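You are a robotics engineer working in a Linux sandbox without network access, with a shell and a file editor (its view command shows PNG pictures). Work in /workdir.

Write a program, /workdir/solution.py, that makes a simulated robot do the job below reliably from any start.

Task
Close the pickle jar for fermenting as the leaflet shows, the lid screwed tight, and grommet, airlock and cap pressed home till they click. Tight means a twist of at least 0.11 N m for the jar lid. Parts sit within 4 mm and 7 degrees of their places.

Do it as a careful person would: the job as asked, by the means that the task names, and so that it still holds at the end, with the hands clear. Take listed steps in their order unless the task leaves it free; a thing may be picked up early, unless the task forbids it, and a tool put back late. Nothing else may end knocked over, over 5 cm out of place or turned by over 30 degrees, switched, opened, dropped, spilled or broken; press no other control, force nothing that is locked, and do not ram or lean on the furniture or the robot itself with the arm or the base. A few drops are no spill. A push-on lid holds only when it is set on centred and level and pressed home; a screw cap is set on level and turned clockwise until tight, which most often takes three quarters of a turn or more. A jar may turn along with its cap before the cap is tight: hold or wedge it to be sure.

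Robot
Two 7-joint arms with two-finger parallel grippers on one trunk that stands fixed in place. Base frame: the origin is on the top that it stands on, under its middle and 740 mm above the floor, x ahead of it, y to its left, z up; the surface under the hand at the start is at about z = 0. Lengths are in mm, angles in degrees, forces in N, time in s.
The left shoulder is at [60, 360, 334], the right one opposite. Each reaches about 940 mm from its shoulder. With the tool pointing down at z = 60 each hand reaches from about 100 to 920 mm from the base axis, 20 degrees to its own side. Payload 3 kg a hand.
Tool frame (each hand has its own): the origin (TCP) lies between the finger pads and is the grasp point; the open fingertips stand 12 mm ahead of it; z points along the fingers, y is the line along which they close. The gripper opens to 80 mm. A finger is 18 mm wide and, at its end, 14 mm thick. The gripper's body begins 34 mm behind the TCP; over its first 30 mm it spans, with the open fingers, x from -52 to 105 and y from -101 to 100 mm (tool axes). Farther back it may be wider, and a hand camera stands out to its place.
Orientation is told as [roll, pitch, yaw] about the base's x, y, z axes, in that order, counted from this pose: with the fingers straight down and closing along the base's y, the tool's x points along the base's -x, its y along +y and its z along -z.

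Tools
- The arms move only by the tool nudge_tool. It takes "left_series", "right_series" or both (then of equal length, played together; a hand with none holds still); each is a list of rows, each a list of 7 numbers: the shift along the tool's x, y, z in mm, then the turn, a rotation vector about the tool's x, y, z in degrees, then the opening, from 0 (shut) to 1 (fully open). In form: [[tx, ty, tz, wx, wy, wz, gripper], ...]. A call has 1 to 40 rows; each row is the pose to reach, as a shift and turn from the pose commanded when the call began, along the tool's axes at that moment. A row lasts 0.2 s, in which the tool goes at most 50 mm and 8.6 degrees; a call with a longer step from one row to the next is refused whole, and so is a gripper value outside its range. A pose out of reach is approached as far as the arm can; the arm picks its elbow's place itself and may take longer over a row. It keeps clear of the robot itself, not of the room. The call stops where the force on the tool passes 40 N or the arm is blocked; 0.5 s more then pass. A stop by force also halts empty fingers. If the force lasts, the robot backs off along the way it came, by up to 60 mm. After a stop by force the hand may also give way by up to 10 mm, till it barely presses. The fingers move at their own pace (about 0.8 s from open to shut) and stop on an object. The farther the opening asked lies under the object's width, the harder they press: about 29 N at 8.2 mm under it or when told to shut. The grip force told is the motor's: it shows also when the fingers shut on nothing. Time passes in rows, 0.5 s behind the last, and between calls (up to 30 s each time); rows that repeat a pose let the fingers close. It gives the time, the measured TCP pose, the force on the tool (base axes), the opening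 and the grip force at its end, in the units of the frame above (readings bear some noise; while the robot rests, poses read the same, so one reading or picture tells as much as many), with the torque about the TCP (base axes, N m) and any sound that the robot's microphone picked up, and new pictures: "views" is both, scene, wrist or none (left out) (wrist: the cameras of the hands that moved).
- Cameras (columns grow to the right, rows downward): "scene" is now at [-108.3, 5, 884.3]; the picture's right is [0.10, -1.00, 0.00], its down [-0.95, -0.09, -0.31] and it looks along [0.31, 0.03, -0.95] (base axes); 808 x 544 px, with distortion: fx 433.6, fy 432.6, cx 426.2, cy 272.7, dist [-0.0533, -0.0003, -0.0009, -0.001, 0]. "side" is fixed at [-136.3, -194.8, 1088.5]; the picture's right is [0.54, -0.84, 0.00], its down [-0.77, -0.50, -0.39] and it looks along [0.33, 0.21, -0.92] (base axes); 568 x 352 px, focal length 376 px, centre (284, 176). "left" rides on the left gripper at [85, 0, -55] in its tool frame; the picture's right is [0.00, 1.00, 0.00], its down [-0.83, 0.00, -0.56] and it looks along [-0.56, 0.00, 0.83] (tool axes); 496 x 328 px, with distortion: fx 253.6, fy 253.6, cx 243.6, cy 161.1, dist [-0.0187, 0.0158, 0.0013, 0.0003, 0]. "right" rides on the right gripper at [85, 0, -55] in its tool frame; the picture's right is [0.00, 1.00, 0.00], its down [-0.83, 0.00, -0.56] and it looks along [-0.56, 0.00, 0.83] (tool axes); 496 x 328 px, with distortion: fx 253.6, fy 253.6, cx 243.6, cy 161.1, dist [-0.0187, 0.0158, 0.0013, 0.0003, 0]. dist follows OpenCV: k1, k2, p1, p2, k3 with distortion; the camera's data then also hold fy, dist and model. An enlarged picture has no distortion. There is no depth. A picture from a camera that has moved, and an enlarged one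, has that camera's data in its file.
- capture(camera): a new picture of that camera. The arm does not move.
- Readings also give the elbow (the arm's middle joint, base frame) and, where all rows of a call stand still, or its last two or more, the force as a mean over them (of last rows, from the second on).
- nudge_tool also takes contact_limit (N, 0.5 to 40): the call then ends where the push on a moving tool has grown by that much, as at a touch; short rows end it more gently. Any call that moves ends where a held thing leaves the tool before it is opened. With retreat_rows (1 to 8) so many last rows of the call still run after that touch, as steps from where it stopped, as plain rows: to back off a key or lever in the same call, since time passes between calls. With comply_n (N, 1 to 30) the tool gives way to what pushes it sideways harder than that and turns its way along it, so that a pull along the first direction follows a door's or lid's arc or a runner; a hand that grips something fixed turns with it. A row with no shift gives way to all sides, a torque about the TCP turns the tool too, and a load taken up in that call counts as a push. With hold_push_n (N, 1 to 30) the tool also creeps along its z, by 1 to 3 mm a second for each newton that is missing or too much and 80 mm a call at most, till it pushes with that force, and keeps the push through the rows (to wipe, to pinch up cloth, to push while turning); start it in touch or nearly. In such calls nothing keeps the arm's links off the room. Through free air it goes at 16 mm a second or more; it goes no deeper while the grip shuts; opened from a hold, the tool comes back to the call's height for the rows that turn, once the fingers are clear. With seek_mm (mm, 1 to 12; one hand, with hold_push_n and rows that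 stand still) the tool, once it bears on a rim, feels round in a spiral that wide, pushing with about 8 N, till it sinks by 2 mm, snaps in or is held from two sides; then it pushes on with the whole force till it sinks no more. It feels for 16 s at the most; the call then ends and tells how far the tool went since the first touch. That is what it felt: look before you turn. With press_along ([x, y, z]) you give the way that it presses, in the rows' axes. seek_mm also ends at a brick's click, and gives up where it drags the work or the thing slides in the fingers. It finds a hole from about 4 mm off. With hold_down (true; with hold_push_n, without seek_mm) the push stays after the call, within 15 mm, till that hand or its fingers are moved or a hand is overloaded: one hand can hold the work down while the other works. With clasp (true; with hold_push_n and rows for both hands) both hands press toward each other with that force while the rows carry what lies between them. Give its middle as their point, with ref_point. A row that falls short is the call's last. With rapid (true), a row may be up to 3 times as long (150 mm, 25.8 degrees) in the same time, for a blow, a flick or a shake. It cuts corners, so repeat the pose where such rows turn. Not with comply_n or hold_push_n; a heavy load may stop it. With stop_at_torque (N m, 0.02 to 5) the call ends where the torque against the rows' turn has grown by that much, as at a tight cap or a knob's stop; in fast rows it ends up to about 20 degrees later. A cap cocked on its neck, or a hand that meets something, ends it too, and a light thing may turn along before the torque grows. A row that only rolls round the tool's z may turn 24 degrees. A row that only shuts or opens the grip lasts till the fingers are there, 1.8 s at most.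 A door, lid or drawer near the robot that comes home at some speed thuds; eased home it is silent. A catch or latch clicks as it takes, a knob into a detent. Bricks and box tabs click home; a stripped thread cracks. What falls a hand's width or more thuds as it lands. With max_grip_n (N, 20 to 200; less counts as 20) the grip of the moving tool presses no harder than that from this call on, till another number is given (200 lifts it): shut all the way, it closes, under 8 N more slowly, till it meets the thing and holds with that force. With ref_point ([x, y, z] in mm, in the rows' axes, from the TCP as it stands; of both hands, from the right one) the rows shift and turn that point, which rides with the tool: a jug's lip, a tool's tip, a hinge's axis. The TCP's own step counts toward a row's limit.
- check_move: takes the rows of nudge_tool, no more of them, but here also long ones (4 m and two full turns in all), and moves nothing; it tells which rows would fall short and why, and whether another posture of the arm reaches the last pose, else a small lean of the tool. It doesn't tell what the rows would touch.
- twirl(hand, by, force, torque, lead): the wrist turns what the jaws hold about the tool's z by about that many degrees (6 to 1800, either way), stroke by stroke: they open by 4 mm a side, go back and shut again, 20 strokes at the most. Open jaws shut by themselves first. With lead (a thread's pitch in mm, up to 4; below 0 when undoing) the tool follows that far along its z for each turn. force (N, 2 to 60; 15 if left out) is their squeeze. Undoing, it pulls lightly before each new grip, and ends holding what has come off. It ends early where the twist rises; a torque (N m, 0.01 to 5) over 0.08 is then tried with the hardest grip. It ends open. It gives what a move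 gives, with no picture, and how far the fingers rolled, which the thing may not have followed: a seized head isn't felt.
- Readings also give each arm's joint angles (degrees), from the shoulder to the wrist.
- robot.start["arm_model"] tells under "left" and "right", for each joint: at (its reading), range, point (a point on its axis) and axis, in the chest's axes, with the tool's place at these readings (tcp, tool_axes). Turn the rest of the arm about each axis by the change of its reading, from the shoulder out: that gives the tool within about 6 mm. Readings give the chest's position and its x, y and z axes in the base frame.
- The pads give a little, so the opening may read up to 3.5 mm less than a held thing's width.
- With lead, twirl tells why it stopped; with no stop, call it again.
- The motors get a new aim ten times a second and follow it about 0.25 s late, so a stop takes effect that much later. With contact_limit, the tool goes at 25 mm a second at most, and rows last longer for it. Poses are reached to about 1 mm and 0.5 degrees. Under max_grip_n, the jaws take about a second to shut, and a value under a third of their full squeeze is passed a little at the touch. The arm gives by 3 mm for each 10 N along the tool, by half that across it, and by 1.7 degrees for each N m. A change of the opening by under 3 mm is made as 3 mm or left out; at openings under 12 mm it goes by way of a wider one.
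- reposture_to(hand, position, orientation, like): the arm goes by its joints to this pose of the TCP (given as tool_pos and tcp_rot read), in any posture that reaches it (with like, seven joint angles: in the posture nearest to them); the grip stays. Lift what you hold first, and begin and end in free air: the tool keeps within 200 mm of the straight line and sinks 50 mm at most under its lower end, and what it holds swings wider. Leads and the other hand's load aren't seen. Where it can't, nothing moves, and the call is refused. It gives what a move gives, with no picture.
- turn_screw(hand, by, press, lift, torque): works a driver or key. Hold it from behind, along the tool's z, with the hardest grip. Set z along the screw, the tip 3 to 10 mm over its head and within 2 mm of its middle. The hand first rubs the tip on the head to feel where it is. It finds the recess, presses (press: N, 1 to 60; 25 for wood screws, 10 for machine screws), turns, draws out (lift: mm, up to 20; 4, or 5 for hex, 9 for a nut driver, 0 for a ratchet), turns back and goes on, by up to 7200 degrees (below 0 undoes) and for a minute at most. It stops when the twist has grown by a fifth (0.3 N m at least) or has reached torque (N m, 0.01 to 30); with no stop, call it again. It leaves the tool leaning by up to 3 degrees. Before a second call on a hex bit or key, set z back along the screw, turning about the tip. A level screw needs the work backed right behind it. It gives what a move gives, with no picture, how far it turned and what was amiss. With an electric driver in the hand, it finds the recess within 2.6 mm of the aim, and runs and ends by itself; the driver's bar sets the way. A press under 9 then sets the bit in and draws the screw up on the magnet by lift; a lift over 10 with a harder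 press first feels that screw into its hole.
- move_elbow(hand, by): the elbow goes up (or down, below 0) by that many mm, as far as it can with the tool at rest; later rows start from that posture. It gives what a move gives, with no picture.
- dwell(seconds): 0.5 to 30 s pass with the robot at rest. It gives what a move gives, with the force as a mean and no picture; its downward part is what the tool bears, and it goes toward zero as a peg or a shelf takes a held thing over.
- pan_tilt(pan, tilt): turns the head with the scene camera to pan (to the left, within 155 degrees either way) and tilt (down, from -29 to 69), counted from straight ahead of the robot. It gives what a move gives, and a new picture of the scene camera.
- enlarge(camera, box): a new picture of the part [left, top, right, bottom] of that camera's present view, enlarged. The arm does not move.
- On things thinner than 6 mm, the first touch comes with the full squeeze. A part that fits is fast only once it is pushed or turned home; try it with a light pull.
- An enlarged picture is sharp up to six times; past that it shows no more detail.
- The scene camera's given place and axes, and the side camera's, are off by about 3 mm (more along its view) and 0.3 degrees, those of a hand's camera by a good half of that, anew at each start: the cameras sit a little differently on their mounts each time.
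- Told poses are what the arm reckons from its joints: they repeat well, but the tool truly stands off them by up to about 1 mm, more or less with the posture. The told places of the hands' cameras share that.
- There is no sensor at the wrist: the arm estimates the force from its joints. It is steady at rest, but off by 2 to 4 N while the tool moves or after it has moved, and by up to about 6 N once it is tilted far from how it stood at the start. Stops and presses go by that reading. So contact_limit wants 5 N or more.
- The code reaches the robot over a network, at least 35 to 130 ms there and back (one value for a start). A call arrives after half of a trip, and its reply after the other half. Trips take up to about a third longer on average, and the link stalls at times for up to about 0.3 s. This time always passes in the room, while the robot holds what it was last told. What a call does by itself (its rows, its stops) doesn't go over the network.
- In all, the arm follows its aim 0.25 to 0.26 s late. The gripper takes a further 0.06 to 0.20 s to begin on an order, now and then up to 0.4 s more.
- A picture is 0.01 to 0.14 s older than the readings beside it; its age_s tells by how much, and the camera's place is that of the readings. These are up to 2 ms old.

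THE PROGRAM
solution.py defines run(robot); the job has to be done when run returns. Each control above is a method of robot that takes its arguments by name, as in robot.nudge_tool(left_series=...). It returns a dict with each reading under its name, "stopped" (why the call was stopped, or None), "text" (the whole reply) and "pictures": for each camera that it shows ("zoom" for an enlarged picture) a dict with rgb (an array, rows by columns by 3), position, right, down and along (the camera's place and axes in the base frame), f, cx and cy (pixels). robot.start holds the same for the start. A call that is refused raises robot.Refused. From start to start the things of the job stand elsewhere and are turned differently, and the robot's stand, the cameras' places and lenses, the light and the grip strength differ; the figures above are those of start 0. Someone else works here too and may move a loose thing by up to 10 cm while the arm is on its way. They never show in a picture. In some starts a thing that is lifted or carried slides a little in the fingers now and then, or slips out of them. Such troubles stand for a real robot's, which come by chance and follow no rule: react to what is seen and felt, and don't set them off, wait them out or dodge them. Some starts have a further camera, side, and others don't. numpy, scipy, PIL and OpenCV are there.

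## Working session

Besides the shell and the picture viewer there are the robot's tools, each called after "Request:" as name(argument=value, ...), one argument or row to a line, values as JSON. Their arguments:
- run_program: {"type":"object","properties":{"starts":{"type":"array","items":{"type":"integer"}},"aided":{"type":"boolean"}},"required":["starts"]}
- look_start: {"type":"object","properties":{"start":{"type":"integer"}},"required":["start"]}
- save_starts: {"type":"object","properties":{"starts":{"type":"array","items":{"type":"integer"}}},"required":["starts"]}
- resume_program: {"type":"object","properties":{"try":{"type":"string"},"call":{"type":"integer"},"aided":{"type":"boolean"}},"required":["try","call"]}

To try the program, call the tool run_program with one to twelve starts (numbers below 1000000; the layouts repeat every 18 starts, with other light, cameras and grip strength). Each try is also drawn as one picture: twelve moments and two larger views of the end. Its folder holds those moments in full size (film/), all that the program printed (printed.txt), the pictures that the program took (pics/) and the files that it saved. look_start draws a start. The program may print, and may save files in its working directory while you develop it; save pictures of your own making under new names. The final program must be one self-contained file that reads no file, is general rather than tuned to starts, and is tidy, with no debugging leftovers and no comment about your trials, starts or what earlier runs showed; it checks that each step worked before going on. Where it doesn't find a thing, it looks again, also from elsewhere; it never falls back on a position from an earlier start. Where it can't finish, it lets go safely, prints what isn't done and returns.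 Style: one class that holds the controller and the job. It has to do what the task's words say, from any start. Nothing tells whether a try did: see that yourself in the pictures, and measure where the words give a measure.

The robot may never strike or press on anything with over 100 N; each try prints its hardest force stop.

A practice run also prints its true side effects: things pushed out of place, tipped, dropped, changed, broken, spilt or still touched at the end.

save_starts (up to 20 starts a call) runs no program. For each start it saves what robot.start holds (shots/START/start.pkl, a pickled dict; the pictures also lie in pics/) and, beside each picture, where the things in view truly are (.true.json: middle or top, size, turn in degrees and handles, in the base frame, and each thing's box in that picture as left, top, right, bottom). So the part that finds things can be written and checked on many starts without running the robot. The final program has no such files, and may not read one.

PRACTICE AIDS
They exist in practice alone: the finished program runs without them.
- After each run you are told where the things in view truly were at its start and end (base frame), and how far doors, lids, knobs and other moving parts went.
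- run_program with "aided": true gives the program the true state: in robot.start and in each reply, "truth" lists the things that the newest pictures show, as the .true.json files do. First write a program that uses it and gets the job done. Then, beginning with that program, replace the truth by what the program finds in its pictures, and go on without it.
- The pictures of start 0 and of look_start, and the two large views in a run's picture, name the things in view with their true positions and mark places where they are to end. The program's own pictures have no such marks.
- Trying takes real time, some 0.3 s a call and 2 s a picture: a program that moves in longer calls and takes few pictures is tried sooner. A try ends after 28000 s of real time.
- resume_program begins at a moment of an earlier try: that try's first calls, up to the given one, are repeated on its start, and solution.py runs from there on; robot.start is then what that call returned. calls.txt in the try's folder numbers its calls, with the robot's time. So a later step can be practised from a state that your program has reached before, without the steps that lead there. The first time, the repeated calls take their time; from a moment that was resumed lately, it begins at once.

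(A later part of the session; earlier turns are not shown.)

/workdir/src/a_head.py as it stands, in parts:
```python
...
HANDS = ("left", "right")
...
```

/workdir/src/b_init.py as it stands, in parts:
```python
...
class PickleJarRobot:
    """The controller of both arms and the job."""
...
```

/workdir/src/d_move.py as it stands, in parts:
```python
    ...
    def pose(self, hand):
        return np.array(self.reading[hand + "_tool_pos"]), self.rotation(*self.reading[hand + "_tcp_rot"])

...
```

Request:
run_program(
  starts=[15,4],
  aided=true,
)

```text
start 15: the program ran to its end; ended at 89 s after 56 calls; force stops 0; side effects: none; picture: runs/013_start15/film.png
truly, at the start (base frame, mm): pickle jar middle [150.0, -20.0, 85.0], turned -83.0 degrees; pickle press middle [189.0, 96.0, 20.0], turned -95.0 degrees; stoneware weight middle [146.0, -186.0, 15.0], turned -116.0 degrees; airlock bell middle [186.0, 188.0, 22.0], turned -64.0 degrees; jar lid middle [67.0, 167.0, 17.0], turned -101.0 degrees; rubber grommet middle [268.0, -69.0, 29.0], turned -97.0 degrees; airlock middle [260.0, -130.0, 49.0], turned -97.0 degrees; dust cap middle [33.0, -178.0, 7.0], turned -97.0 degrees; leaflet middle [421.0, 373.0, 133.0], turned -103.0 degrees
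truly, at the end (base frame, mm): pickle jar middle [151.0, -21.0, 85.0], turned -83.0 degrees; pickle press middle [189.0, 96.0, 20.0], turned -95.0 degrees; stoneware weight middle [146.0, -186.0, 15.0], turned -116.0 degrees; airlock bell middle [186.0, 188.0, 22.0], turned -64.0 degrees; jar lid middle [151.0, -21.0, 178.0], turned 136.0 degrees; rubber grommet middle [268.0, -69.0, 29.0], turned -97.0 degrees; airlock middle [260.0, -130.0, 49.0], turned -97.0 degrees; dust cap middle [33.0, -178.0, 7.0], turned -97.0 degrees; parts block middle [264.0, -100.0, 14.0], turned -97.0 degrees
 [0.0, 0.2, -104.7] F [-4.6, 0.6, -1.0] Mz -0.01 w 41.1 37.6 {'max_grip_n': 200} 
  60.0 nudge r [149.8, -20.1, 193.3] [0.0, 0.1, -114.2] F [-2.5, -1.9, -0.5] Mz 0.06 w 41.1 37.7 {'hold_push_n': 18, 'stop_at_torque': 0.3} ['stopped in row 8 (right hand): the torque grew by the amount asked; the commanded pose is now the measured one']
TRUTH lid {'jar': ([150.0, -21.0, 85.0], [0.0, 170.0], -83.0, 0), 'lid': ([150.0, -21.0, 178.0], [161.0, 195.0], 161.0, 0)}
  61.8 dwell r [149.8, -20.1, 193.3] [0.0, 0.1, -114.2] F [-1.9, -0.8, -2.2] Mz 0.06 w 41.1 37.3 {'seconds': 1} 
  62.8 nudge r [149.8, -20.1, 193.2] [0.0, 0.1, -114.2] F [-1.8, -0.4, -2.0] Mz 0.05 w 54.1 0.0 {'max_grip_n': 200} 
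  64.0 nudge r [149.8, -20.0, 196.0] [0.0, 0.2, -94.0] F [0.1, -0.3, -1.3] Mz 0.17 w 54.1 0.0  
  64.9 nudge r [150.6, -20.1, 190.5] [0.0, 0.2, -94.1] F [0.0, -0.1, 0.3] Mz 0.16 w 54.1 0.0  
  66.5 nudge r [149.9, -20.3, 190.3] [0.0, 0.2, -94.1] F [0.2, -0.4, 0.4] Mz 0.07 w 41.3 36.7 {'max_grip_n': 200} 
  68.8 nudge r [149.9, -20.2, 190.2] [0.0, 0.3, -94.1] F [-1.7, -8.6, 20.1] Mz 0.05 w 41.3 36.7 {'hold_push_n': 18} 
  73.0 nudge r [149.9, -20.1, 190.0] [-0.1, 0.5, -105.9] F [-2.3, -7.8, 15.8] Mz -0.04 w 41.3 36.9 {'hold_push_n': 18, 'stop_at_torque': 0.3} 
TRUTH lid {'jar': ([150.0, -21.0, 85.0], [0.0, 170.0], -83.0, 0), 'lid': ([150.0, -21.0, 178.0], [161.0, 195.0], 149.0, 0)}
  74.5 nudge r [149.9, -20.1, 190.0] [-0.1, 0.5, -105.9] F [-0.6, -0.9, -0.5] Mz -0.08 w 54.2 0.1 {'max_grip_n': 200} 
  75.8 nudge r [149.8, -20.5, 192.7] [0.2, 0.4, -85.7] F [-1.7, -2.0, -0.2] Mz 0.1 w 54.2 0.1  
  76.6 nudge r [150.8, -19.7, 190.1] [0.2, 0.4, -86.1] F [-1.4, -1.0, 0.5] Mz 0.23 w 54.1 0.0  
  78.2 nudge r [150.9, -18.8, 191.0] [0.0, 0.4, -86.1] F [1.7, 0.3, 1.9] Mz 0.22 w 40.8 36.6 {'max_grip_n': 200} 
  80.4 nudge r [151.0, -18.7, 190.9] [0.0, 0.5, -86.1] F [-0.6, -6.1, 18.3] Mz 0.23 w 40.8 37.0 {'hold_push_n': 18} 
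  84.7 nudge r [151.2, -18.6, 190.1] [-0.1, 0.6, -97.8] F [0.7, -6.8, 17.4] Mz 0.15 w 40.6 36.0 {'hold_push_n': 18, 'stop_at_torque': 0.45} 
TRUTH lid {'jar': ([151.0, -21.0, 85.0], [0.0, 170.0], -83.0, 0), 'lid': ([151.0, -21.0, 178.0], [161.0, 195.0], 136.0, 0)}
  86.3 nudge r [151.2, -18.7, 190.0] [-0.1, 0.5, -97.8] F [0.4, -1.9, -1.5] Mz 0.15 w 53.6 0.1 {'max_grip_n': 200} 
  87.5 nudge r [150.5, -19.7, 192.7] [0.3, 0.3, -97.3] F [-0.6, -1.2, -0.9] Mz -0.08 w 53.6 0.0  
  88.5 nudge r [150.7, -21.2, 230.4] [0.3, 0.3, -97.4] F [-0.9, -1.2, -1.7] Mz -0.05 w 53.6 0.1

start 4: the program ran to its end; ended at 119 s after 64 calls; force stops 0; side effects: none; picture: runs/013_start4/film.png
truly, at the start (base frame, mm): pickle jar middle [190.0, -10.0, 85.0], turned -107.0 degrees; pickle press middle [307.0, 155.0, 20.0], turned -114.0 degrees; stoneware weight middle [140.0, -182.0, 15.0], turned -111.0 degrees; airlock bell middle [44.0, 239.0, 22.0], turned -106.0 degrees; jar lid middle [75.0, 144.0, 17.0], turned -110.0 degrees; rubber grommet middle [268.0, -192.0, 29.0], turned -94.0 degrees; airlock middle [263.0, -254.0, 49.0], turned -94.0 degrees; dust cap middle [152.0, -273.0, 7.0], turned -68.0 degrees; parts block middle [265.0, -224.0, 14.0], turned -94.0 degrees; leaflet middle [514.0, 272.0, 133.0], turned -90.0 degrees
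truly, at the end (base frame, mm): pickle jar middle [188.0, -7.0, 85.0], turned -113.0 degrees; pickle press middle [307.0, 155.0, 20.0], turned -114.0 degrees; stoneware weight middle [140.0, -182.0, 15.0], turned -111.0 degrees; airlock bell middle [44.0, 239.0, 22.0], turned -106.0 degrees; jar lid middle [188.0, -7.0, 174.0], turned 20.0 degrees; rubber grommet middle [268.0, -192.0, 29.0], turned -94.0 degrees; airlock middle [263.0, -254.0, 49.0], turned -94.0 degrees; dust cap middle [152.0, -273.0, 7.0], turned -68.0 degrees; parts block middle [265.0, -224.0, 14.0], turned -94.0 degrees; leaflet middle [514.0, 272.0, 133.0], turned -90.0 degrees
': 0.3} ['stopped in row 30 (right hand): the torque grew by the amount asked; the commanded pose is now the measured one']
TRUTH lid {'jar': ([189.0, -7.0, 85.0], [0.0, 170.0], -111.0, 0), 'lid': ([189.0, -7.0, 174.0], [157.0, 191.0], 23.0, 0)}
  96.4 dwell r [189.0, -8.7, 187.7] [-0.1, -0.4, 83.0] F [-0.1, -3.4, 0.4] Mz 0.04 w 41.0 46.2 {'seconds': 1} 
  97.4 nudge r [188.6, -7.8, 188.6] [-0.1, -0.4, 83.0] F [0.5, -0.8, -0.2] Mz -0.04 w 54.0 0.0 {'max_grip_n': 200} 
  98.5 nudge r [188.9, -7.7, 191.9] [0.0, -0.5, 103.3] F [0.9, 1.6, -0.7] Mz -0.07 w 54.0 0.2  
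  99.3 nudge r [190.4, -9.7, 189.2] [0.0, -0.5, 103.0] F [0.1, 0.9, -0.9] Mz 0.03 w 54.0 0.1  
 101.5 nudge r [189.9, -9.9, 189.1] [-0.1, -0.5, 103.0] F [-0.2, 1.7, -1.1] Mz 0.02 w 40.6 47.0 {'max_grip_n': 200} 
 103.7 nudge r [189.9, -9.9, 189.1] [-0.1, -0.6, 103.0] F [-3.9, -3.5, 16.7] Mz -0.02 w 40.6 46.6 {'hold_push_n': 18} 
 105.1 nudge r [189.7, -9.8, 189.0] [-0.2, -0.7, 101.9] F [-0.5, 1.8, -0.5] Mz 0.12 w 40.6 46.5 {'hold_push_n': 18, 'stop_at_torque': 0.3} ['stopped in row 4 (right hand): the torque grew by the amount asked; the commanded pose is now the measured one']
TRUTH lid {'jar': ([189.0, -7.0, 85.0], [0.0, 170.0], -110.0, 0), 'lid': ([189.0, -7.0, 174.0], [157.0, 191.0], 23.0, 0)}
 106.9 nudge r [189.6, -9.7, 188.0] [-0.2, -0.7, 101.9] F [0.3, 0.4, -0.1] Mz 0.09 w 54.5 0.1 {'max_grip_n': 200} 
 108.1 nudge r [189.7, -9.7, 190.9] [-0.2, -0.7, 122.2] F [0.8, 0.3, -0.6] Mz 0.0 w 54.5 0.1  
 108.8 nudge r [190.0, -10.6, 189.9] [-0.2, -0.7, 121.8] F [0.6, 0.2, -0.5] Mz -0.01 w 54.5 0.0  
 110.4 nudge r [190.8, -9.9, 190.2] [-0.1, -0.8, 121.8] F [2.7, 0.9, -0.4] Mz 0.05 w 40.7 47.1 {'max_grip_n': 200} 
 112.6 nudge r [190.8, -9.9, 190.1] [-0.2, -1.0, 121.9] F [2.2, -6.0, 18.0] Mz 0.1 w 40.7 47.0 {'hold_push_n': 18} 
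 115.8 nudge r [188.8, -9.1, 190.0] [-0.3, -1.0, 119.3] F [-1.0, 0.4, 0.1] Mz -0.01 w 40.7 47.4 {'hold_push_n': 18, 'stop_at_torque': 0.45} ['stopped in row 8 (right hand): the torque grew by the amount asked; the commanded pose is now the measured one']
TRUTH lid {'jar': ([188.0, -7.0, 85.0], [0.0, 170.0], -113.0, 0), 'lid': ([188.0, -7.0, 174.0], [157.0, 191.0], 20.0, 0)}
 116.8 nudge r [188.9, -9.1, 189.9] [-0.3, -1.0, 119.3] F [1.2, -0.4, 0.4] Mz 0.0 w 53.8 0.0 {'max_grip_n': 200} 
 118.0 nudge r [188.8, -9.2, 192.8] [-0.4, -1.0, 120.3] F [1.6, 0.3, 0.0] Mz 0.02 w 53.8 0.1  
 119.0 nudge r [190.1, -10.5, 230.6] [-0.4, -1.1, 120.3] F [0.8, 0.3, -0.7] Mz -0.07 w 53.8 0.0
```

```bash
cd /workdir; for r in runs/013*; do echo $r; cut -c1-220 $r/printed.txt | sed -n '/contact_limit/,$p' | grep -v max_grip; done
```

```text
runs/013_start15
  35.7 nudge r [150.2, -20.2, 195.2] [0.2, 0.0, 180.0] F [-1.5, -0.6, 0.6] Mz 0.11 w 41.3 36.4 {'contact_limit': 6} ["stopped in row 6 (right hand): the force on the tool changed by as much as was asked; the commanded po
TRUTH lid {'jar': ([150.0, -21.0, 85.0], [0.0, 170.0], -83.0, 0), 'lid': ([150.0, -21.0, 180.0], [163.0, 197.0], -40.0, 0)}
  38.7 nudge r [150.4, -20.4, 198.0] [0.2, 0.1, -104.4] F [0.0, -0.6, 1.9] Mz -0.1 w 54.2 0.1  
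  39.5 nudge r [150.3, -20.3, 195.9] [0.2, 0.1, -104.9] F [-0.1, -0.4, 1.8] Mz -0.03 w 54.2 0.0  
  51.2 nudge r [149.9, -19.9, 194.2] [0.1, -0.1, 105.4] F [-2.3, -9.4, 18.1] Mz 0.11 w 41.3 37.0 {'hold_push_n': 18, 'stop_at_torque': 0.3} 
TRUTH lid {'jar': ([150.0, -20.0, 85.0], [0.0, 170.0], -84.0, 0), 'lid': ([150.0, -20.0, 179.0], [161.0, 196.0], 170.0, 0)}
  55.2 nudge r [149.9, -19.8, 197.7] [0.1, 0.1, -104.3] F [-1.5, -1.1, -0.8] Mz 0.06 w 54.2 0.1  
  56.0 nudge r [150.3, -20.2, 193.6] [0.0, 0.1, -104.8] F [-1.6, -1.0, -0.5] Mz 0.24 w 54.2 0.1  
  60.0 nudge r [149.8, -20.1, 193.3] [0.0, 0.1, -114.2] F [-2.5, -1.9, -0.5] Mz 0.06 w 41.1 37.7 {'hold_push_n': 18, 'stop_at_torque': 0.3} ['stopped in row 8 (right hand): the torque grew by the amount asked; the comman
TRUTH lid {'jar': ([150.0, -21.0, 85.0], [0.0, 170.0], -83.0, 0), 'lid': ([150.0, -21.0, 178.0], [161.0, 195.0], 161.0, 0)}
  61.8 dwell r [149.8, -20.1, 193.3] [0.0, 0.1, -114.2] F [-1.9, -0.8, -2.2] Mz 0.06 w 41.1 37.3 {'seconds': 1} 
  64.0 nudge r [149.8, -20.0, 196.0] [0.0, 0.2, -94.0] F [0.1, -0.3, -1.3] Mz 0.17 w 54.1 0.0  
  64.9 nudge r [150.6, -20.1, 190.5] [0.0, 0.2, -94.1] F [0.0, -0.1, 0.3] Mz 0.16 w 54.1 0.0  
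  68.8 nudge r [149.9, -20.2, 190.2] [0.0, 0.3, -94.1] F [-1.7, -8.6, 20.1] Mz 0.05 w 41.3 36.7 {'hold_push_n': 18} 
  73.0 nudge r [149.9, -20.1, 190.0] [-0.1, 0.5, -105.9] F [-2.3, -7.8, 15.8] Mz -0.04 w 41.3 36.9 {'hold_push_n': 18, 'stop_at_torque': 0.3} 
TRUTH lid {'jar': ([150.0, -21.0, 85.0], [0.0, 170.0], -83.0, 0), 'lid': ([150.0, -21.0, 178.0], [161.0, 195.0], 149.0, 0)}
  75.8 nudge r [149.8, -20.5, 192.7] [0.2, 0.4, -85.7] F [-1.7, -2.0, -0.2] Mz 0.1 w 54.2 0.1  
  76.6 nudge r [150.8, -19.7, 190.1] [0.2, 0.4, -86.1] F [-1.4, -1.0, 0.5] Mz 0.23 w 54.1 0.0  
  80.4 nudge r [151.0, -18.7, 190.9] [0.0, 0.5, -86.1] F [-0.6, -6.1, 18.3] Mz 0.23 w 40.8 37.0 {'hold_push_n': 18} 
  84.7 nudge r [151.2, -18.6, 190.1] [-0.1, 0.6, -97.8] F [0.7, -6.8, 17.4] Mz 0.15 w 40.6 36.0 {'hold_push_n': 18, 'stop_at_torque': 0.45} 
TRUTH lid {'jar': ([151.0, -21.0, 85.0], [0.0, 170.0], -83.0, 0), 'lid': ([151.0, -21.0, 178.0], [161.0, 195.0], 136.0, 0)}
  87.5 nudge r [150.5, -19.7, 192.7] [0.3, 0.3, -97.3] F [-0.6, -1.2, -0.9] Mz -0.08 w 53.6 0.0  
  88.5 nudge r [150.7, -21.2, 230.4] [0.3, 0.3, -97.4] F [-0.9, -1.2, -1.7] Mz -0.05 w 53.6 0.1  
runs/013_start4
  35.9 nudge r [189.8, -10.2, 194.4] [-0.3, -0.4, 104.7] F [-0.6, -1.6, -1.9] Mz 0.06 w 40.6 46.5 {'contact_limit': 6} ["stopped in row 7 (right hand): the force on the tool changed by as much as was asked; the commanded
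TRUTH lid {'jar': ([190.0, -10.0, 85.0], [0.0, 170.0], -107.0, 0), 'lid': ([190.0, -10.0, 180.0], [163.0, 197.0], -154.0, 0)}
  38.8 nudge r [190.1, -10.1, 197.7] [-0.2, 0.0, -179.7] F [-0.3, 0.3, -1.3] Mz 0.11 w 54.5 0.0  
  39.5 nudge r [190.0, -10.3, 194.4] [-0.2, 0.0, 179.8] F [-0.2, 0.5, -0.2] Mz 0.06 w 54.5 0.1  
  49.7 nudge r [189.1, -9.9, 192.8] [-0.1, -0.5, 29.9] F [-4.3, -6.7, 19.1] Mz -0.01 w 40.6 46.5 {'hold_push_n': 18, 'stop_at_torque': 0.3} 
TRUTH lid {'jar': ([189.0, -10.0, 85.0], [0.0, 170.0], -108.0, 0), 'lid': ([189.0, -10.0, 178.0], [161.0, 196.0], 56.0, 0)}
  53.6 nudge r [189.4, -10.1, 196.6] [-0.4, 0.1, -179.8] F [0.1, -0.4, 0.4] Mz -0.07 w 54.5 0.1  
  54.4 nudge r [189.1, -10.0, 193.4] [-0.3, 0.1, 179.7] F [0.2, -0.2, -0.2] Mz -0.06 w 54.5 0.1  
  64.5 nudge r [189.5, -9.7, 190.3] [0.2, -0.6, 29.9] F [-4.6, -2.5, 17.8] Mz 0.02 w 40.6 47.8 {'hold_push_n': 18, 'stop_at_torque': 0.3} 
TRUTH lid {'jar': ([189.0, -10.0, 85.0], [0.0, 170.0], -108.0, 0), 'lid': ([189.0, -10.0, 177.0], [160.0, 194.0], -95.0, 0)}
  68.4 nudge r [189.7, -9.9, 192.9] [-0.1, 0.0, -179.9] F [0.6, 0.9, 0.2] Mz -0.13 w 53.6 0.2  
  69.1 nudge r [189.6, -10.3, 191.7] [-0.1, 0.0, 179.6] F [0.6, -0.1, 0.3] Mz -0.06 w 53.6 0.1  
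  81.7 nudge r [189.0, -9.4, 190.0] [0.1, -0.5, 30.2] F [-6.3, -4.4, 18.9] Mz -0.06 w 41.0 46.7 {'hold_push_n': 18, 'stop_at_torque': 0.3} 
TRUTH lid {'jar': ([190.0, -9.0, 85.0], [0.0, 171.0], -108.0, 0), 'lid': ([190.0, -9.0, 175.0], [158.0, 193.0], 115.0, 0)}
  86.0 nudge r [189.8, -10.9, 193.8] [-0.1, 0.1, -179.6] F [-0.8, 0.0, 1.4] Mz 0.05 w 54.0 0.1  
  86.8 nudge r [189.4, -9.8, 189.8] [-0.1, 0.0, 179.9] F [-0.3, -0.9, 0.3] Mz 0.1 w 54.0 0.0  
  94.7 nudge r [189.0, -8.7, 187.7] [-0.1, -0.4, 83.0] F [0.2, -4.0, 1.2] Mz 0.03 w 41.0 46.0 {'hold_push_n': 18, 'stop_at_torque': 0.3} ['stopped in row 30 (right hand): the torque grew by the amount asked; the commande
TRUTH lid {'jar': ([189.0, -7.0, 85.0], [0.0, 170.0], -111.0, 0), 'lid': ([189.0, -7.0, 174.0], [157.0, 191.0], 23.0, 0)}
  96.4 dwell r [189.0, -8.7, 187.7] [-0.1, -0.4, 83.0] F [-0.1, -3.4, 0.4] Mz 0.04 w 41.0 46.2 {'seconds': 1} 
  98.5 nudge r [188.9, -7.7, 191.9] [0.0, -0.5, 103.3] F [0.9, 1.6, -0.7] Mz -0.07 w 54.0 0.2  
  99.3 nudge r [190.4, -9.7, 189.2] [0.0, -0.5, 103.0] F [0.1, 0.9, -0.9] Mz 0.03 w 54.0 0.1  
 103.7 nudge r [189.9, -9.9, 189.1] [-0.1, -0.6, 103.0] F [-3.9, -3.5, 16.7] Mz -0.02 w 40.6 46.6 {'hold_push_n': 18} 
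 105.1 nudge r [189.7, -9.8, 189.0] [-0.2, -0.7, 101.9] F [-0.5, 1.8, -0.5] Mz 0.12 w 40.6 46.5 {'hold_push_n': 18, 'stop_at_torque': 0.3} ['stopped in row 4 (right hand): the torque grew by the amount asked; the command
TRUTH lid {'jar': ([189.0, -7.0, 85.0], [0.0, 170.0], -110.0, 0), 'lid': ([189.0, -7.0, 174.0], [157.0, 191.0], 23.0, 0)}
 108.1 nudge r [189.7, -9.7, 190.9] [-0.2, -0.7, 122.2] F [0.8, 0.3, -0.6] Mz 0.0 w 54.5 0.1  
 108.8 nudge r [190.0, -10.6, 189.9] [-0.2, -0.7, 121.8] F [0.6, 0.2, -0.5] Mz -0.01 w 54.5 0.0  
 112.6 nudge r [190.8, -9.9, 190.1] [-0.2, -1.0, 121.9] F [2.2, -6.0, 18.0] Mz 0.1 w 40.7 47.0 {'hold_push_n': 18} 
 115.8 nudge r [188.8, -9.1, 190.0] [-0.3, -1.0, 119.3] F [-1.0, 0.4, 0.1] Mz -0.01 w 40.7 47.4 {'hold_push_n': 18, 'stop_at_torque': 0.45} ['stopped in row 8 (right hand): the torque grew by the amount asked; the comman
TRUTH lid {'jar': ([188.0, -7.0, 85.0], [0.0, 170.0], -113.0, 0), 'lid': ([188.0, -7.0, 174.0], [157.0, 191.0], 20.0, 0)}
 118.0 nudge r [188.8, -9.2, 192.8] [-0.4, -1.0, 120.3] F [1.6, 0.3, 0.0] Mz 0.02 w 53.8 0.1  
 119.0 nudge r [190.1, -10.5, 230.6] [-0.4, -1.1, 120.3] F [0.8, 0.3, -0.7] Mz -0.07 w 53.8 0.0  
```

Request:
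save_starts(
  starts=[18,19,20,21,22,23,24,25,26,27,28,29,30,31,32,33,34,35,36,37],
)

```text
shots/18: start.pkl, pics/000_scene.true.json, pics/000_right.true.json, pics/000_left.true.json, pics/000_side.true.json
shots/19: start.pkl, pics/000_scene.true.json, pics/000_right.true.json, pics/000_left.true.json, pics/000_side.true.json
shots/20: start.pkl, pics/000_scene.true.json, pics/000_right.true.json, pics/000_left.true.json, pics/000_side.true.json
shots/21: start.pkl, pics/000_scene.true.json, pics/000_right.true.json, pics/000_left.true.json, pics/000_side.true.json
shots/22: start.pkl, pics/000_scene.true.json, pics/000_right.true.json, pics/000_left.true.json, pics/000_side.true.json
shots/23: start.pkl, pics/000_scene.true.json, pics/000_right.true.json, pics/000_left.true.json, pics/000_side.true.json
shots/24: start.pkl, pics/000_scene.true.json, pics/000_right.true.json, pics/000_left.true.json, pics/000_side.true.json
shots/25: start.pkl, pics/000_scene.true.json, pics/000_right.true.json, pics/000_left.true.json, pics/000_side.true.json
shots/26: start.pkl, pics/000_scene.true.json, pics/000_right.true.json, pics/000_left.true.json, pics/000_side.true.json
shots/27: start.pkl, pics/000_scene.true.json, pics/000_right.true.json, pics/000_left.true.json, pics/000_side.true.json
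shots/28: start.pkl, pics/000_scene.true.json, pics/000_right.true.json, pics/000_left.true.json, pics/000_side.true.json
shots/29: start.pkl, pics/000_scene.true.json, pics/000_right.true.json, pics/000_left.true.json, pics/000_side.true.json
shots/30: start.pkl, pics/000_scene.true.json, pics/000_right.true.json, pics/000_left.true.json, pics/000_side.true.json
shots/31: start.pkl, pics/000_scene.true.json, pics/000_right.true.json, pics/000_left.true.json, pics/000_side.true.json
shots/32: start.pkl, pics/000_scene.true.json, pics/000_right.true.json, pics/000_left.true.json, pics/000_side.true.json
shots/33: start.pkl, pics/000_scene.true.json, pics/000_right.true.json, pics/000_left.true.json, pics/000_side.true.json
shots/34: start.pkl, pics/000_scene.true.json, pics/000_right.true.json, pics/000_left.true.json, pics/000_side.true.json
shots/35: start.pkl, pics/000_scene.true.json, pics/000_right.true.json, pics/000_left.true.json, pics/000_side.true.json
shots/36: start.pkl, pics/000_scene.true.json, pics/000_right.true.json, pics/000_left.true.json, pics/000_side.true.json
shots/37: start.pkl, pics/000_scene.true.json, pics/000_right.true.json, pics/000_left.true.json, pics/000_side.true.json
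```

Request:
save_starts(
  starts=[38,39,40,41,42,43,44,45,46,47,48,49,50,51,52,53],
)

```text
shots/38: start.pkl, pics/000_scene.true.json, pics/000_right.true.json, pics/000_left.true.json, pics/000_side.true.json
shots/39: start.pkl, pics/000_scene.true.json, pics/000_right.true.json, pics/000_left.true.json, pics/000_side.true.json
shots/40: start.pkl, pics/000_scene.true.json, pics/000_right.true.json, pics/000_left.true.json, pics/000_side.true.json
shots/41: start.pkl, pics/000_scene.true.json, pics/000_right.true.json, pics/000_left.true.json, pics/000_side.true.json
shots/42: start.pkl, pics/000_scene.true.json, pics/000_right.true.json, pics/000_left.true.json, pics/000_side.true.json
shots/43: start.pkl, pics/000_scene.true.json, pics/000_right.true.json, pics/000_left.true.json, pics/000_side.true.json
shots/44: start.pkl, pics/000_scene.true.json, pics/000_right.true.json, pics/000_left.true.json, pics/000_side.true.json
shots/45: start.pkl, pics/000_scene.true.json, pics/000_right.true.json, pics/000_left.true.json, pics/000_side.true.json
shots/46: start.pkl, pics/000_scene.true.json, pics/000_right.true.json, pics/000_left.true.json, pics/000_side.true.json
shots/47: start.pkl, pics/000_scene.true.json, pics/000_right.true.json, pics/000_left.true.json, pics/000_side.true.json
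shots/48: start.pkl, pics/000_scene.true.json, pics/000_right.true.json, pics/000_left.true.json, pics/000_side.true.json
shots/49: start.pkl, pics/000_scene.true.json, pics/000_right.true.json, pics/000_left.true.json, pics/000_side.true.json
shots/50: start.pkl, pics/000_scene.true.json, pics/000_right.true.json, pics/000_left.true.json, pics/000_side.true.json
shots/51: start.pkl, pics/000_scene.true.json, pics/000_right.true.json, pics/000_left.true.json, pics/000_side.true.json
shots/52: start.pkl, pics/000_scene.true.json, pics/000_right.true.json, pics/000_left.true.json, pics/000_side.true.json
shots/53: start.pkl, pics/000_scene.true.json, pics/000_right.true.json, pics/000_left.true.json, pics/000_side.true.json
```

```bash
cd /workdir
python3 - <<'E'
import pickle,json,glob
for i in range(18,54):
    T={}
    for f in glob.glob(f'shots/{i}/pics/*.true.json'):
        for t in json.load(open(f))['things']: T[t['name'].split()[-1]]=t
    s=pickle.load(open(f'shots/{i}/start.pkl','rb'))
    print(i,i%18,' '.join('%s(%d,%d)'%(n[:4],*T[n]['centre'][:2]) for n in ['jar','lid','cap','leaflet'] if n in T), list(s['pictures'])[3:], s['pictures']['scene']['position'].round(), round(s['pictures']['scene']['f']), s['pictures']['scene']['rgb'].shape[:2],s['pictures']['left']['rgb'].shape[:2],s['pictures']['left']['f'], s['left_tool_pos'],s['right_tool_pos'],s['left_width'])
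E
```

```text
18 0 jar(163,-6) lid(82,215) cap(-1,-196) leaf(443,295) ['side'] [-373. -527.  646.] 588 (544, 808) (328, 496) 253.6 [553.4, 84.8, 302.6] [426.1, -343.7, 306.7] 80.0
19 1 jar(165,52) lid(52,213) cap(57,-234) leaf(421,316) ['side'] [-108.   -6.  884.] 437 (544, 808) (328, 496) 253.6 [610.2, 217.6, 332.7] [571.0, -223.8, 341.4] 80.0
20 2 jar(173,55) lid(24,122) cap(-5,-168) leaf(432,312) ['side'] [-104.   12.  888.] 448 (544, 808) (328, 496) 253.6 [593.3, 111.8, 382.0] [694.5, -360.1, 382.3] 80.0
21 3 jar(140,48) lid(13,197) cap(58,-163) leaf(424,283) ['side'] [-108.   -1.  884.] 474 (544, 808) (328, 496) 253.6 [538.0, 234.8, 335.6] [520.5, -243.5, 367.3] 80.0
22 4 jar(190,-10) lid(75,144) cap(152,-273) leaf(514,272) ['side'] [-102.   11.  889.] 469 (544, 808) (328, 496) 253.6 [615.4, 24.5, 357.7] [411.5, -448.3, 296.7] 79.9
23 5 jar(114,-169) lid(286,-315) cap(213,127) ['side'] [373. 650. 683.] 678 (544, 808) (328, 496) 253.6 [558.2, -3.6, 309.2] [374.5, -579.9, 398.2] 80.2
24 6 jar(196,41) lid(8,204) cap(101,-222) leaf(491,338) ['side'] [-424. -356.  809.] 593 (544, 808) (328, 496) 253.6 [559.9, 164.9, 401.7] [498.3, -251.1, 304.8] 79.9
25 7 jar(229,28) lid(53,183) cap(-10,-231) leaf(421,408) ['side'] [-110.   25.  887.] 375 (544, 808) (328, 496) 253.6 [640.9, 183.9, 385.0] [554.6, -261.8, 321.1] 80.0
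26 8 jar(404,225) lid(515,97) cap(342,568) ['side'] [ 825. -500.  685.] 689 (544, 808) (328, 496) 253.6 [428.4, 517.2, 371.0] [551.1, 96.1, 339.2] 80.0
27 9 jar(195,5) lid(65,193) cap(182,-356) leaf(458,284) ['side'] [-96.   1. 894.] 373 (544, 808) (328, 496) 253.6 [630.3, 175.2, 304.5] [447.9, -334.4, 350.5] 80.0
28 10 jar(148,-10) lid(57,216) cap(223,-166) leaf(468,224) ['side'] [ 380. -632.  776.] 719 (544, 808) (328, 496) 253.6 [547.3, 182.2, 343.8] [488.6, -260.4, 351.5] 80.2
29 11 jar(139,13) lid(98,205) cap(115,-172) leaf(521,239) ['side'] [-100.   12.  891.] 456 (544, 808) (328, 496) 253.6 [563.3, 158.9, 364.9] [439.6, -293.3, 331.4] 79.9
30 12 jar(178,8) lid(74,191) cap(148,-215) leaf(445,269) ['side'] [1035.  122. 1160.] 719 (544, 808) (328, 496) 253.6 [584.7, 287.3, 372.0] [452.7, -255.3, 373.1] 80.1
31 13 jar(193,16) lid(77,210) cap(230,-331) leaf(487,284) ['side'] [-99.  13. 892.] 377 (544, 808) (328, 496) 253.6 [520.2, 163.3, 348.0] [604.0, -310.8, 349.5] 79.9
32 14 jar(162,33) lid(12,223) cap(95,-209) leaf(399,167) ['side'] [-112.   19.  884.] 374 (544, 808) (328, 496) 253.6 [640.5, 223.4, 313.0] [565.7, -285.2, 361.9] 79.9
33 15 jar(150,-20) lid(67,167) cap(33,-178) leaf(421,373) ['side'] [-487. -324.  751.] 669 (544, 808) (328, 496) 253.6 [591.7, 51.3, 314.7] [473.2, -306.1, 399.3] 80.0
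34 16 jar(157,11) lid(44,195) cap(202,-308) leaf(402,399) ['side'] [-94.  -4. 896.] 405 (544, 808) (328, 496) 253.6 [569.0, 93.1, 342.1] [412.7, -378.7, 381.1] 80.0
35 17 jar(178,1) lid(109,137) cap(114,-189) leaf(504,241) ['side'] [892. -67. 848.] 683 (544, 808) (328, 496) 253.6 [616.4, 154.8, 348.3] [510.4, -314.0, 352.1] 80.1
36 0 jar(163,-6) lid(82,215) cap(-1,-196) leaf(443,295) ['side'] [-109.   11.  884.] 470 (544, 808) (328, 496) 253.6 [598.9, 145.0, 333.9] [547.2, -376.0, 369.7] 80.2
37 1 jar(165,52) lid(52,213) cap(57,-234) leaf(421,316) ['side'] [-99.  10. 892.] 426 (544, 808) (328, 496) 253.6 [585.1, 248.3, 336.4] [604.7, -320.3, 324.0] 80.1
38 2 jar(173,55) lid(24,122) cap(-5,-168) leaf(432,312) ['side'] [-102.   12.  890.] 425 (544, 808) (328, 496) 253.6 [546.4, 119.9, 348.6] [694.3, -360.2, 348.8] 80.0
39 3 jar(140,48) lid(13,197) cap(58,-163) leaf(424,283) ['side'] [-110.   13.  884.] 375 (544, 808) (328, 496) 253.6 [652.9, 206.2, 312.3] [649.6, -259.1, 389.1] 80.0
40 4 jar(190,-10) lid(75,144) cap(152,-273) leaf(514,272) ['side'] [ 527.  423. 1025.] 689 (544, 808) (328, 496) 253.6 [484.9, -19.2, 326.7] [459.4, -489.4, 312.7] 80.1
41 5 jar(114,-169) lid(286,-315) cap(213,127) ['side'] [-101.  -21.  892.] 402 (544, 808) (328, 496) 253.6 [481.0, -62.7, 379.0] [457.9, -491.6, 309.3] 80.1
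42 6 jar(196,41) lid(8,204) cap(101,-222) leaf(491,338) ['side'] [-615. -642.  996.] 719 (544, 808) (328, 496) 253.6 [533.8, 169.1, 372.3] [493.3, -240.4, 396.6] 79.9
43 7 jar(229,28) lid(53,183) cap(-10,-231) leaf(422,408) ['side'] [ 952. -186.  834.] 719 (544, 808) (328, 496) 253.6 [573.3, 246.2, 306.3] [552.2, -312.4, 339.2] 80.0
44 8 jar(404,225) lid(515,97) cap(342,568) leaf(158,-10) ['side'] [892. 805. 803.] 719 (544, 808) (328, 496) 253.6 [371.3, 544.9, 366.7] [478.4, 82.6, 392.2] 79.9
45 9 jar(195,5) lid(65,193) cap(182,-356) leaf(458,284) ['side'] [-104.  -13.  888.] 394 (544, 808) (328, 496) 253.6 [656.2, 124.6, 311.7] [571.5, -282.7, 358.5] 79.9
46 10 jar(148,-10) lid(57,216) cap(223,-166) leaf(468,224) ['side'] [ 392. -686.  818.] 719 (544, 808) (328, 496) 253.6 [553.4, 84.4, 332.8] [569.0, -296.2, 326.3] 80.0
47 11 jar(139,13) lid(98,205) cap(115,-172) leaf(521,239) ['side'] [585. 589. 835.] 536 (544, 808) (328, 496) 253.6 [527.4, 105.1, 333.4] [492.0, -265.0, 308.5] 80.0
48 12 jar(178,8) lid(74,191) cap(148,-215) leaf(445,269) ['side'] [742. -52. 923.] 719 (544, 808) (328, 496) 253.6 [527.9, 258.3, 329.8] [500.8, -219.2, 335.6] 80.0
49 13 jar(193,16) lid(77,210) cap(230,-331) leaf(487,284) ['side'] [-94.  -4. 897.] 420 (544, 808) (328, 496) 253.6 [508.2, 137.6, 305.2] [475.1, -260.8, 327.9] 80.2
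50 14 jar(162,33) lid(12,223) cap(95,-209) leaf(399,167) ['side'] [-436. -574.  673.] 606 (544, 808) (328, 496) 253.6 [552.9, 265.2, 348.9] [546.9, -277.7, 352.2] 79.9
51 15 jar(150,-20) lid(67,167) cap(33,-178) leaf(421,373) ['side'] [ 846. -196.  979.] 601 (544, 808) (328, 496) 253.6 [596.7, 112.2, 325.7] [523.2, -414.7, 317.5] 80.0
52 16 jar(157,11) lid(44,195) cap(202,-308) leaf(402,399) ['side'] [-101.    9.  890.] 436 (544, 808) (328, 496) 253.6 [508.2, 100.1, 333.3] [456.3, -401.4, 300.4] 80.0
53 17 jar(178,1) lid(109,137) cap(114,-189) leaf(504,241) ['side'] [-257. -371. 1021.] 661 (544, 808) (328, 496) 253.6 [518.8, 138.1, 400.6] [577.9, -377.4, 400.9] 80.0
```

```bash
cd /workdir && cat > src/e_vision.py <<'E'

    # ------------------------------------------------------------------ seeing edges

    @staticmethod
    def project(picture, points):
        """The pixels at which points show in a picture, and their depths."""
        local = (points - picture["position"]) @ np.array([picture["right"], picture["down"], picture["along"]]).T
        x, y = np.moveaxis(np.clip(local[..., :2] / np.maximum(local[..., 2:], 1), -1.6, 1.6), -1, 0)
        if "dist" in picture:
            k1, k2, p1, p2, k3 = picture["dist"]
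            r2 = x * x + y * y
            gain = 1 + r2 * (k1 + r2 * (k2 + r2 * k3))
            x, y = (x * gain + 2 * p1 * x * y + p2 * (r2 + 2 * x * x),
                    y * gain + 2 * p2 * x * y + p1 * (r2 + 2 * y * y))
        pixels = np.stack([picture["f"] * x + picture["cx"], picture.get("fy", picture["f"]) * y + picture["cy"]], -1)
        return pixels, local[..., 2]

    @staticmethod
    def sample(image, pixels):
        """The image's values at these pixels; zero outside it."""
        flat = pixels.reshape(-1, 2).astype(np.float32) - PIXEL_MIDDLE
        padded = np.resize(flat, (-(-len(flat) // 1024), 1024, 2))
        values = cv2.remap(image, padded, None, cv2.INTER_LINEAR).reshape(-1, *image.shape[2:])
        return values[:len(flat)].reshape(*pixels.shape[:-1], *image.shape[2:])

    @staticmethod
    def edges(picture, blur):
        """The strength and direction of the colour edges, blurred by so many pixels, as a structure tensor."""
        image = cv2.GaussianBlur(np.log(picture["rgb"].astype(np.float32) + 20), (0, 0), blur)
        grey = image.mean(axis=2, keepdims=True)
        image = np.dstack([grey, 2 * (image - grey)])
        across, down = (cv2.Sobel(image, cv2.CV_32F, *order, scale=blur * 0.31) for order in ((1, 0), (0, 1)))
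        return np.dstack([(across * across).sum(2), (across * down).sum(2), (down * down).sum(2)])

    def support(self, picture, edges, points, tangents):
        """How clearly, from 0 to 1, the picture shows an edge along the tangent at each point."""
        pixels = self.project(picture, points)[0]
        u, v = np.moveaxis(self.project(picture, points + 0.1 * tangents)[0] - pixels, -1, 0)
        uu, uv, vv = np.moveaxis(self.sample(edges, pixels), -1, 0)
        across = np.maximum((uu * v * v - 2 * uv * u * v + vv * u * u) / (u * u + v * v + 1e-12), 0)
        strength = np.maximum(np.sqrt(across) - 2 * np.sqrt(np.maximum(uu + vv - across, 0)), 0)
        return strength / (strength + FAINT_EDGE)

    @staticmethod
    def lattice(spans, step):
        """All shifts within these spans, one step apart."""
        lines = [np.arange(-(span // step), span // step + 0.5) * step for span in spans]
        return np.stack(np.meshgrid(*lines, indexing="ij"), -1).reshape(-1, len(spans))

    def climb(self, rate, best, step, finest):
        """Climbs from the given values to where the rating is highest, in ever smaller steps."""
        moves = self.lattice(np.ones(len(best)), 1)
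        for _ in range(40):
            ratings = rate(best + step * moves)
            best = best + step * moves[ratings.argmax()]
            if not moves[ratings.argmax()].any():
                step /= 2
                if step < finest:
                    break
        return best, ratings.max()

    def calibrate(self, hand, picture):
        """Finds how far a hand's camera sits off its told place, along the tool's axes, from the fingers' edges."""
        place, axes = self.pose(hand)
        half = self.reading[hand + "_width"] / 2
        ends = np.array([np.add(edge, [0, half, 0]) * [1, side, 1] for edge in FINGER_EDGES for side in (-1, 1)])
        points = place + np.linspace(ends[:, 0], ends[:, 1], 12).reshape(-1, 3) @ axes.T
        tangents = np.tile(ends[:, 1] - ends[:, 0], (12, 1)) @ axes.T / 10
        edges = self.edges(picture, 1.0)

        def rate(shifts):
            return (self.support(picture, edges, points - (shifts @ axes.T)[:, None], tangents) ** 2).mean(axis=1)

        shifts = self.lattice((5, 5, 5), 0.5)
        return self.climb(rate, shifts[rate(shifts).argmax()], 0.25, 0.03)
E
cat > lib.py <<'E'
import pickle,json,glob,time,sys,re
def build(parts='b_init c_kin d_move e_vision f_shapes g_survey h_job'.split(),extra=''):
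    import os
    return open('src/a_head.py').read()+extra+''.join(open(f'src/{p}.py').read() for p in parts if os.path.exists(f'src/{p}.py'))
exec(build())
class Stub:
    def __init__(s,st): s.start=st
def load(i): return pickle.load(open(f'shots/{i}/start.pkl','rb'))
def truth(i):
    T={}
    for k in range(i%18,54,18):
      for f in glob.glob(f'shots/{k}/pics/*.true.json'):
        for t in json.load(open(f))['things']: T[t['name'].split()[-1]]=t
    return T
def bot(i): return PickleJarRobot(Stub(load(i)))
E
cat >> src/a_head.py <<'E'

# Edges of a finger's pad in the tool's frame, y counted from the pad's face.
FINGER_EDGES = [((8.75, 8.5, -4), (8.75, 8.5, 10)), ((8, 7.2, -5), (-8, 7.2, -5)), ((8.75, 2, 11), (8.75, 12, 11))]
PIXEL_MIDDLE = 0.5
FAINT_EDGE = 0.12
E
cat > t_cal.py <<'E'
from lib import *
out=[]
for i in range(54):
    j=bot(i)
    for h in HANDS:
        s,q=j.calibrate(h,j.reading['pictures'][h]); out.append([*s,q])
out=np.array(out); print(out.round(2)[:24]); print(out.mean(0),out.std(0),out.min(0),out.max(0))
E
time python3 t_cal.py
```

```text
[[-1.34 -1.41  1.72  0.54]
 [-3.5   0.69  3.19  0.48]
 [-3.19 -0.09  2.84  0.52]
 [ 0.31  2.28  2.66  0.5 ]
 [-0.19  0.12  0.25  0.56]
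 [ 1.19 -0.56 -0.25  0.58]
 [-1.75 -0.16  0.19  0.55]
 [ 1.09  0.94 -1.25  0.47]
 [-1.94  0.97  2.28  0.51]
 [-1.22 -1.22  4.06  0.5 ]
 [-0.19  0.25  4.03  0.53]
 [-2.88 -1.41  5.59  0.54]
 [-1.06  1.22  2.06  0.53]
 [-0.88  2.41  0.75  0.54]
 [ 0.03 -0.53  0.16  0.55]
 [ 3.38  0.72  0.81  0.54]
 [-1.34  2.19  2.16  0.56]
 [-1.38 -1.12  0.69  0.5 ]
 [-1.47 -1.19  3.91  0.55]
 [-1.66  1.41  2.69  0.59]
 [-0.84  1.81  1.97  0.49]
 [ 1.25 -0.75  1.88  0.57]
 [-4.28 -0.12  1.47  0.59]
 [-1.44  0.38  4.12  0.49]]
[-0.93605324 -0.07175926  1.890625    0.53793717] [1.58480825 1.27311711 1.7321004  0.04219108] [-4.28125    -4.46875    -4.59375     0.36300761] [3.375      3.125      5.59375    0.62826501]
real	0m11.773s
user	0m10.608s
sys	0m1.512s
```

```bash
cd /workdir && python3 - <<'E'
s=open('src/a_head.py').read()
s=s.replace("FINGER_EDGES = [((8.75, 8.5, -4), (8.75, 8.5, 10)), ((8, 7.2, -5), (-8, 7.2, -5)), ((8.75, 2, 11), (8.75, 12, 11))]","FINGER_EDGES = [((9.7, 8.5, -6), (9.7, 8.5, 8)), ((9, 7.2, -6.9), (-7, 7.2, -6.9)), ((9.7, 2, 9.1), (9.7, 12, 9.1))]")
open('src/a_head.py','w').write(s)
E
cat > t_cal.py <<'E'
from lib import *
out=[];ims=[]
for i in range(54):
    j=bot(i)
    for h in HANDS:
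        p=j.reading['pictures'][h]; s,q=j.calibrate(h,p); out.append([*s,q])
        place,axes=j.pose(h); im=cv2.resize(p['rgb'][200:,60:436,::-1],None,fx=2.4,fy=2.4,interpolation=cv2.INTER_CUBIC)
        for e in FINGER_EDGES:
            for sd in(-1,1):
                P=place+((np.add(e,[0,40,0])*[1,sd,1])-s)@axes.T; uv=(j.project(p,np.linspace(*P,6))[0]-[60,200])*2.4
                for u in uv: cv2.circle(im,tuple(u.astype(int)),1,(0,0,255),-1)
        cv2.putText(im,f'{i}{h} {s.round(1)} {q:.2f}',(3,14),0,.5,(0,0,255),1); ims.append(im)
out=np.array(out); print(out.mean(0),out.std(0),out.min(0),out.max(0))
o=list(np.argsort(out[:,3])[:5])+list(np.argsort(-np.abs(out[:,:3]).max(1))[:3])
cv2.imwrite('v/a.png',np.vstack([np.hstack([ims[o[k]],ims[o[k+1]]]) for k in range(0,8,2)]))
E
python3 t_cal.py
```

```text
[-0.13396991 -0.05381944  0.09259259  0.54319326] [1.58884077 1.26536301 1.81150658 0.03464396] [-3.90625    -2.5625     -5.125       0.43373841] [4.34375    3.125      4.625      0.62800856]
```

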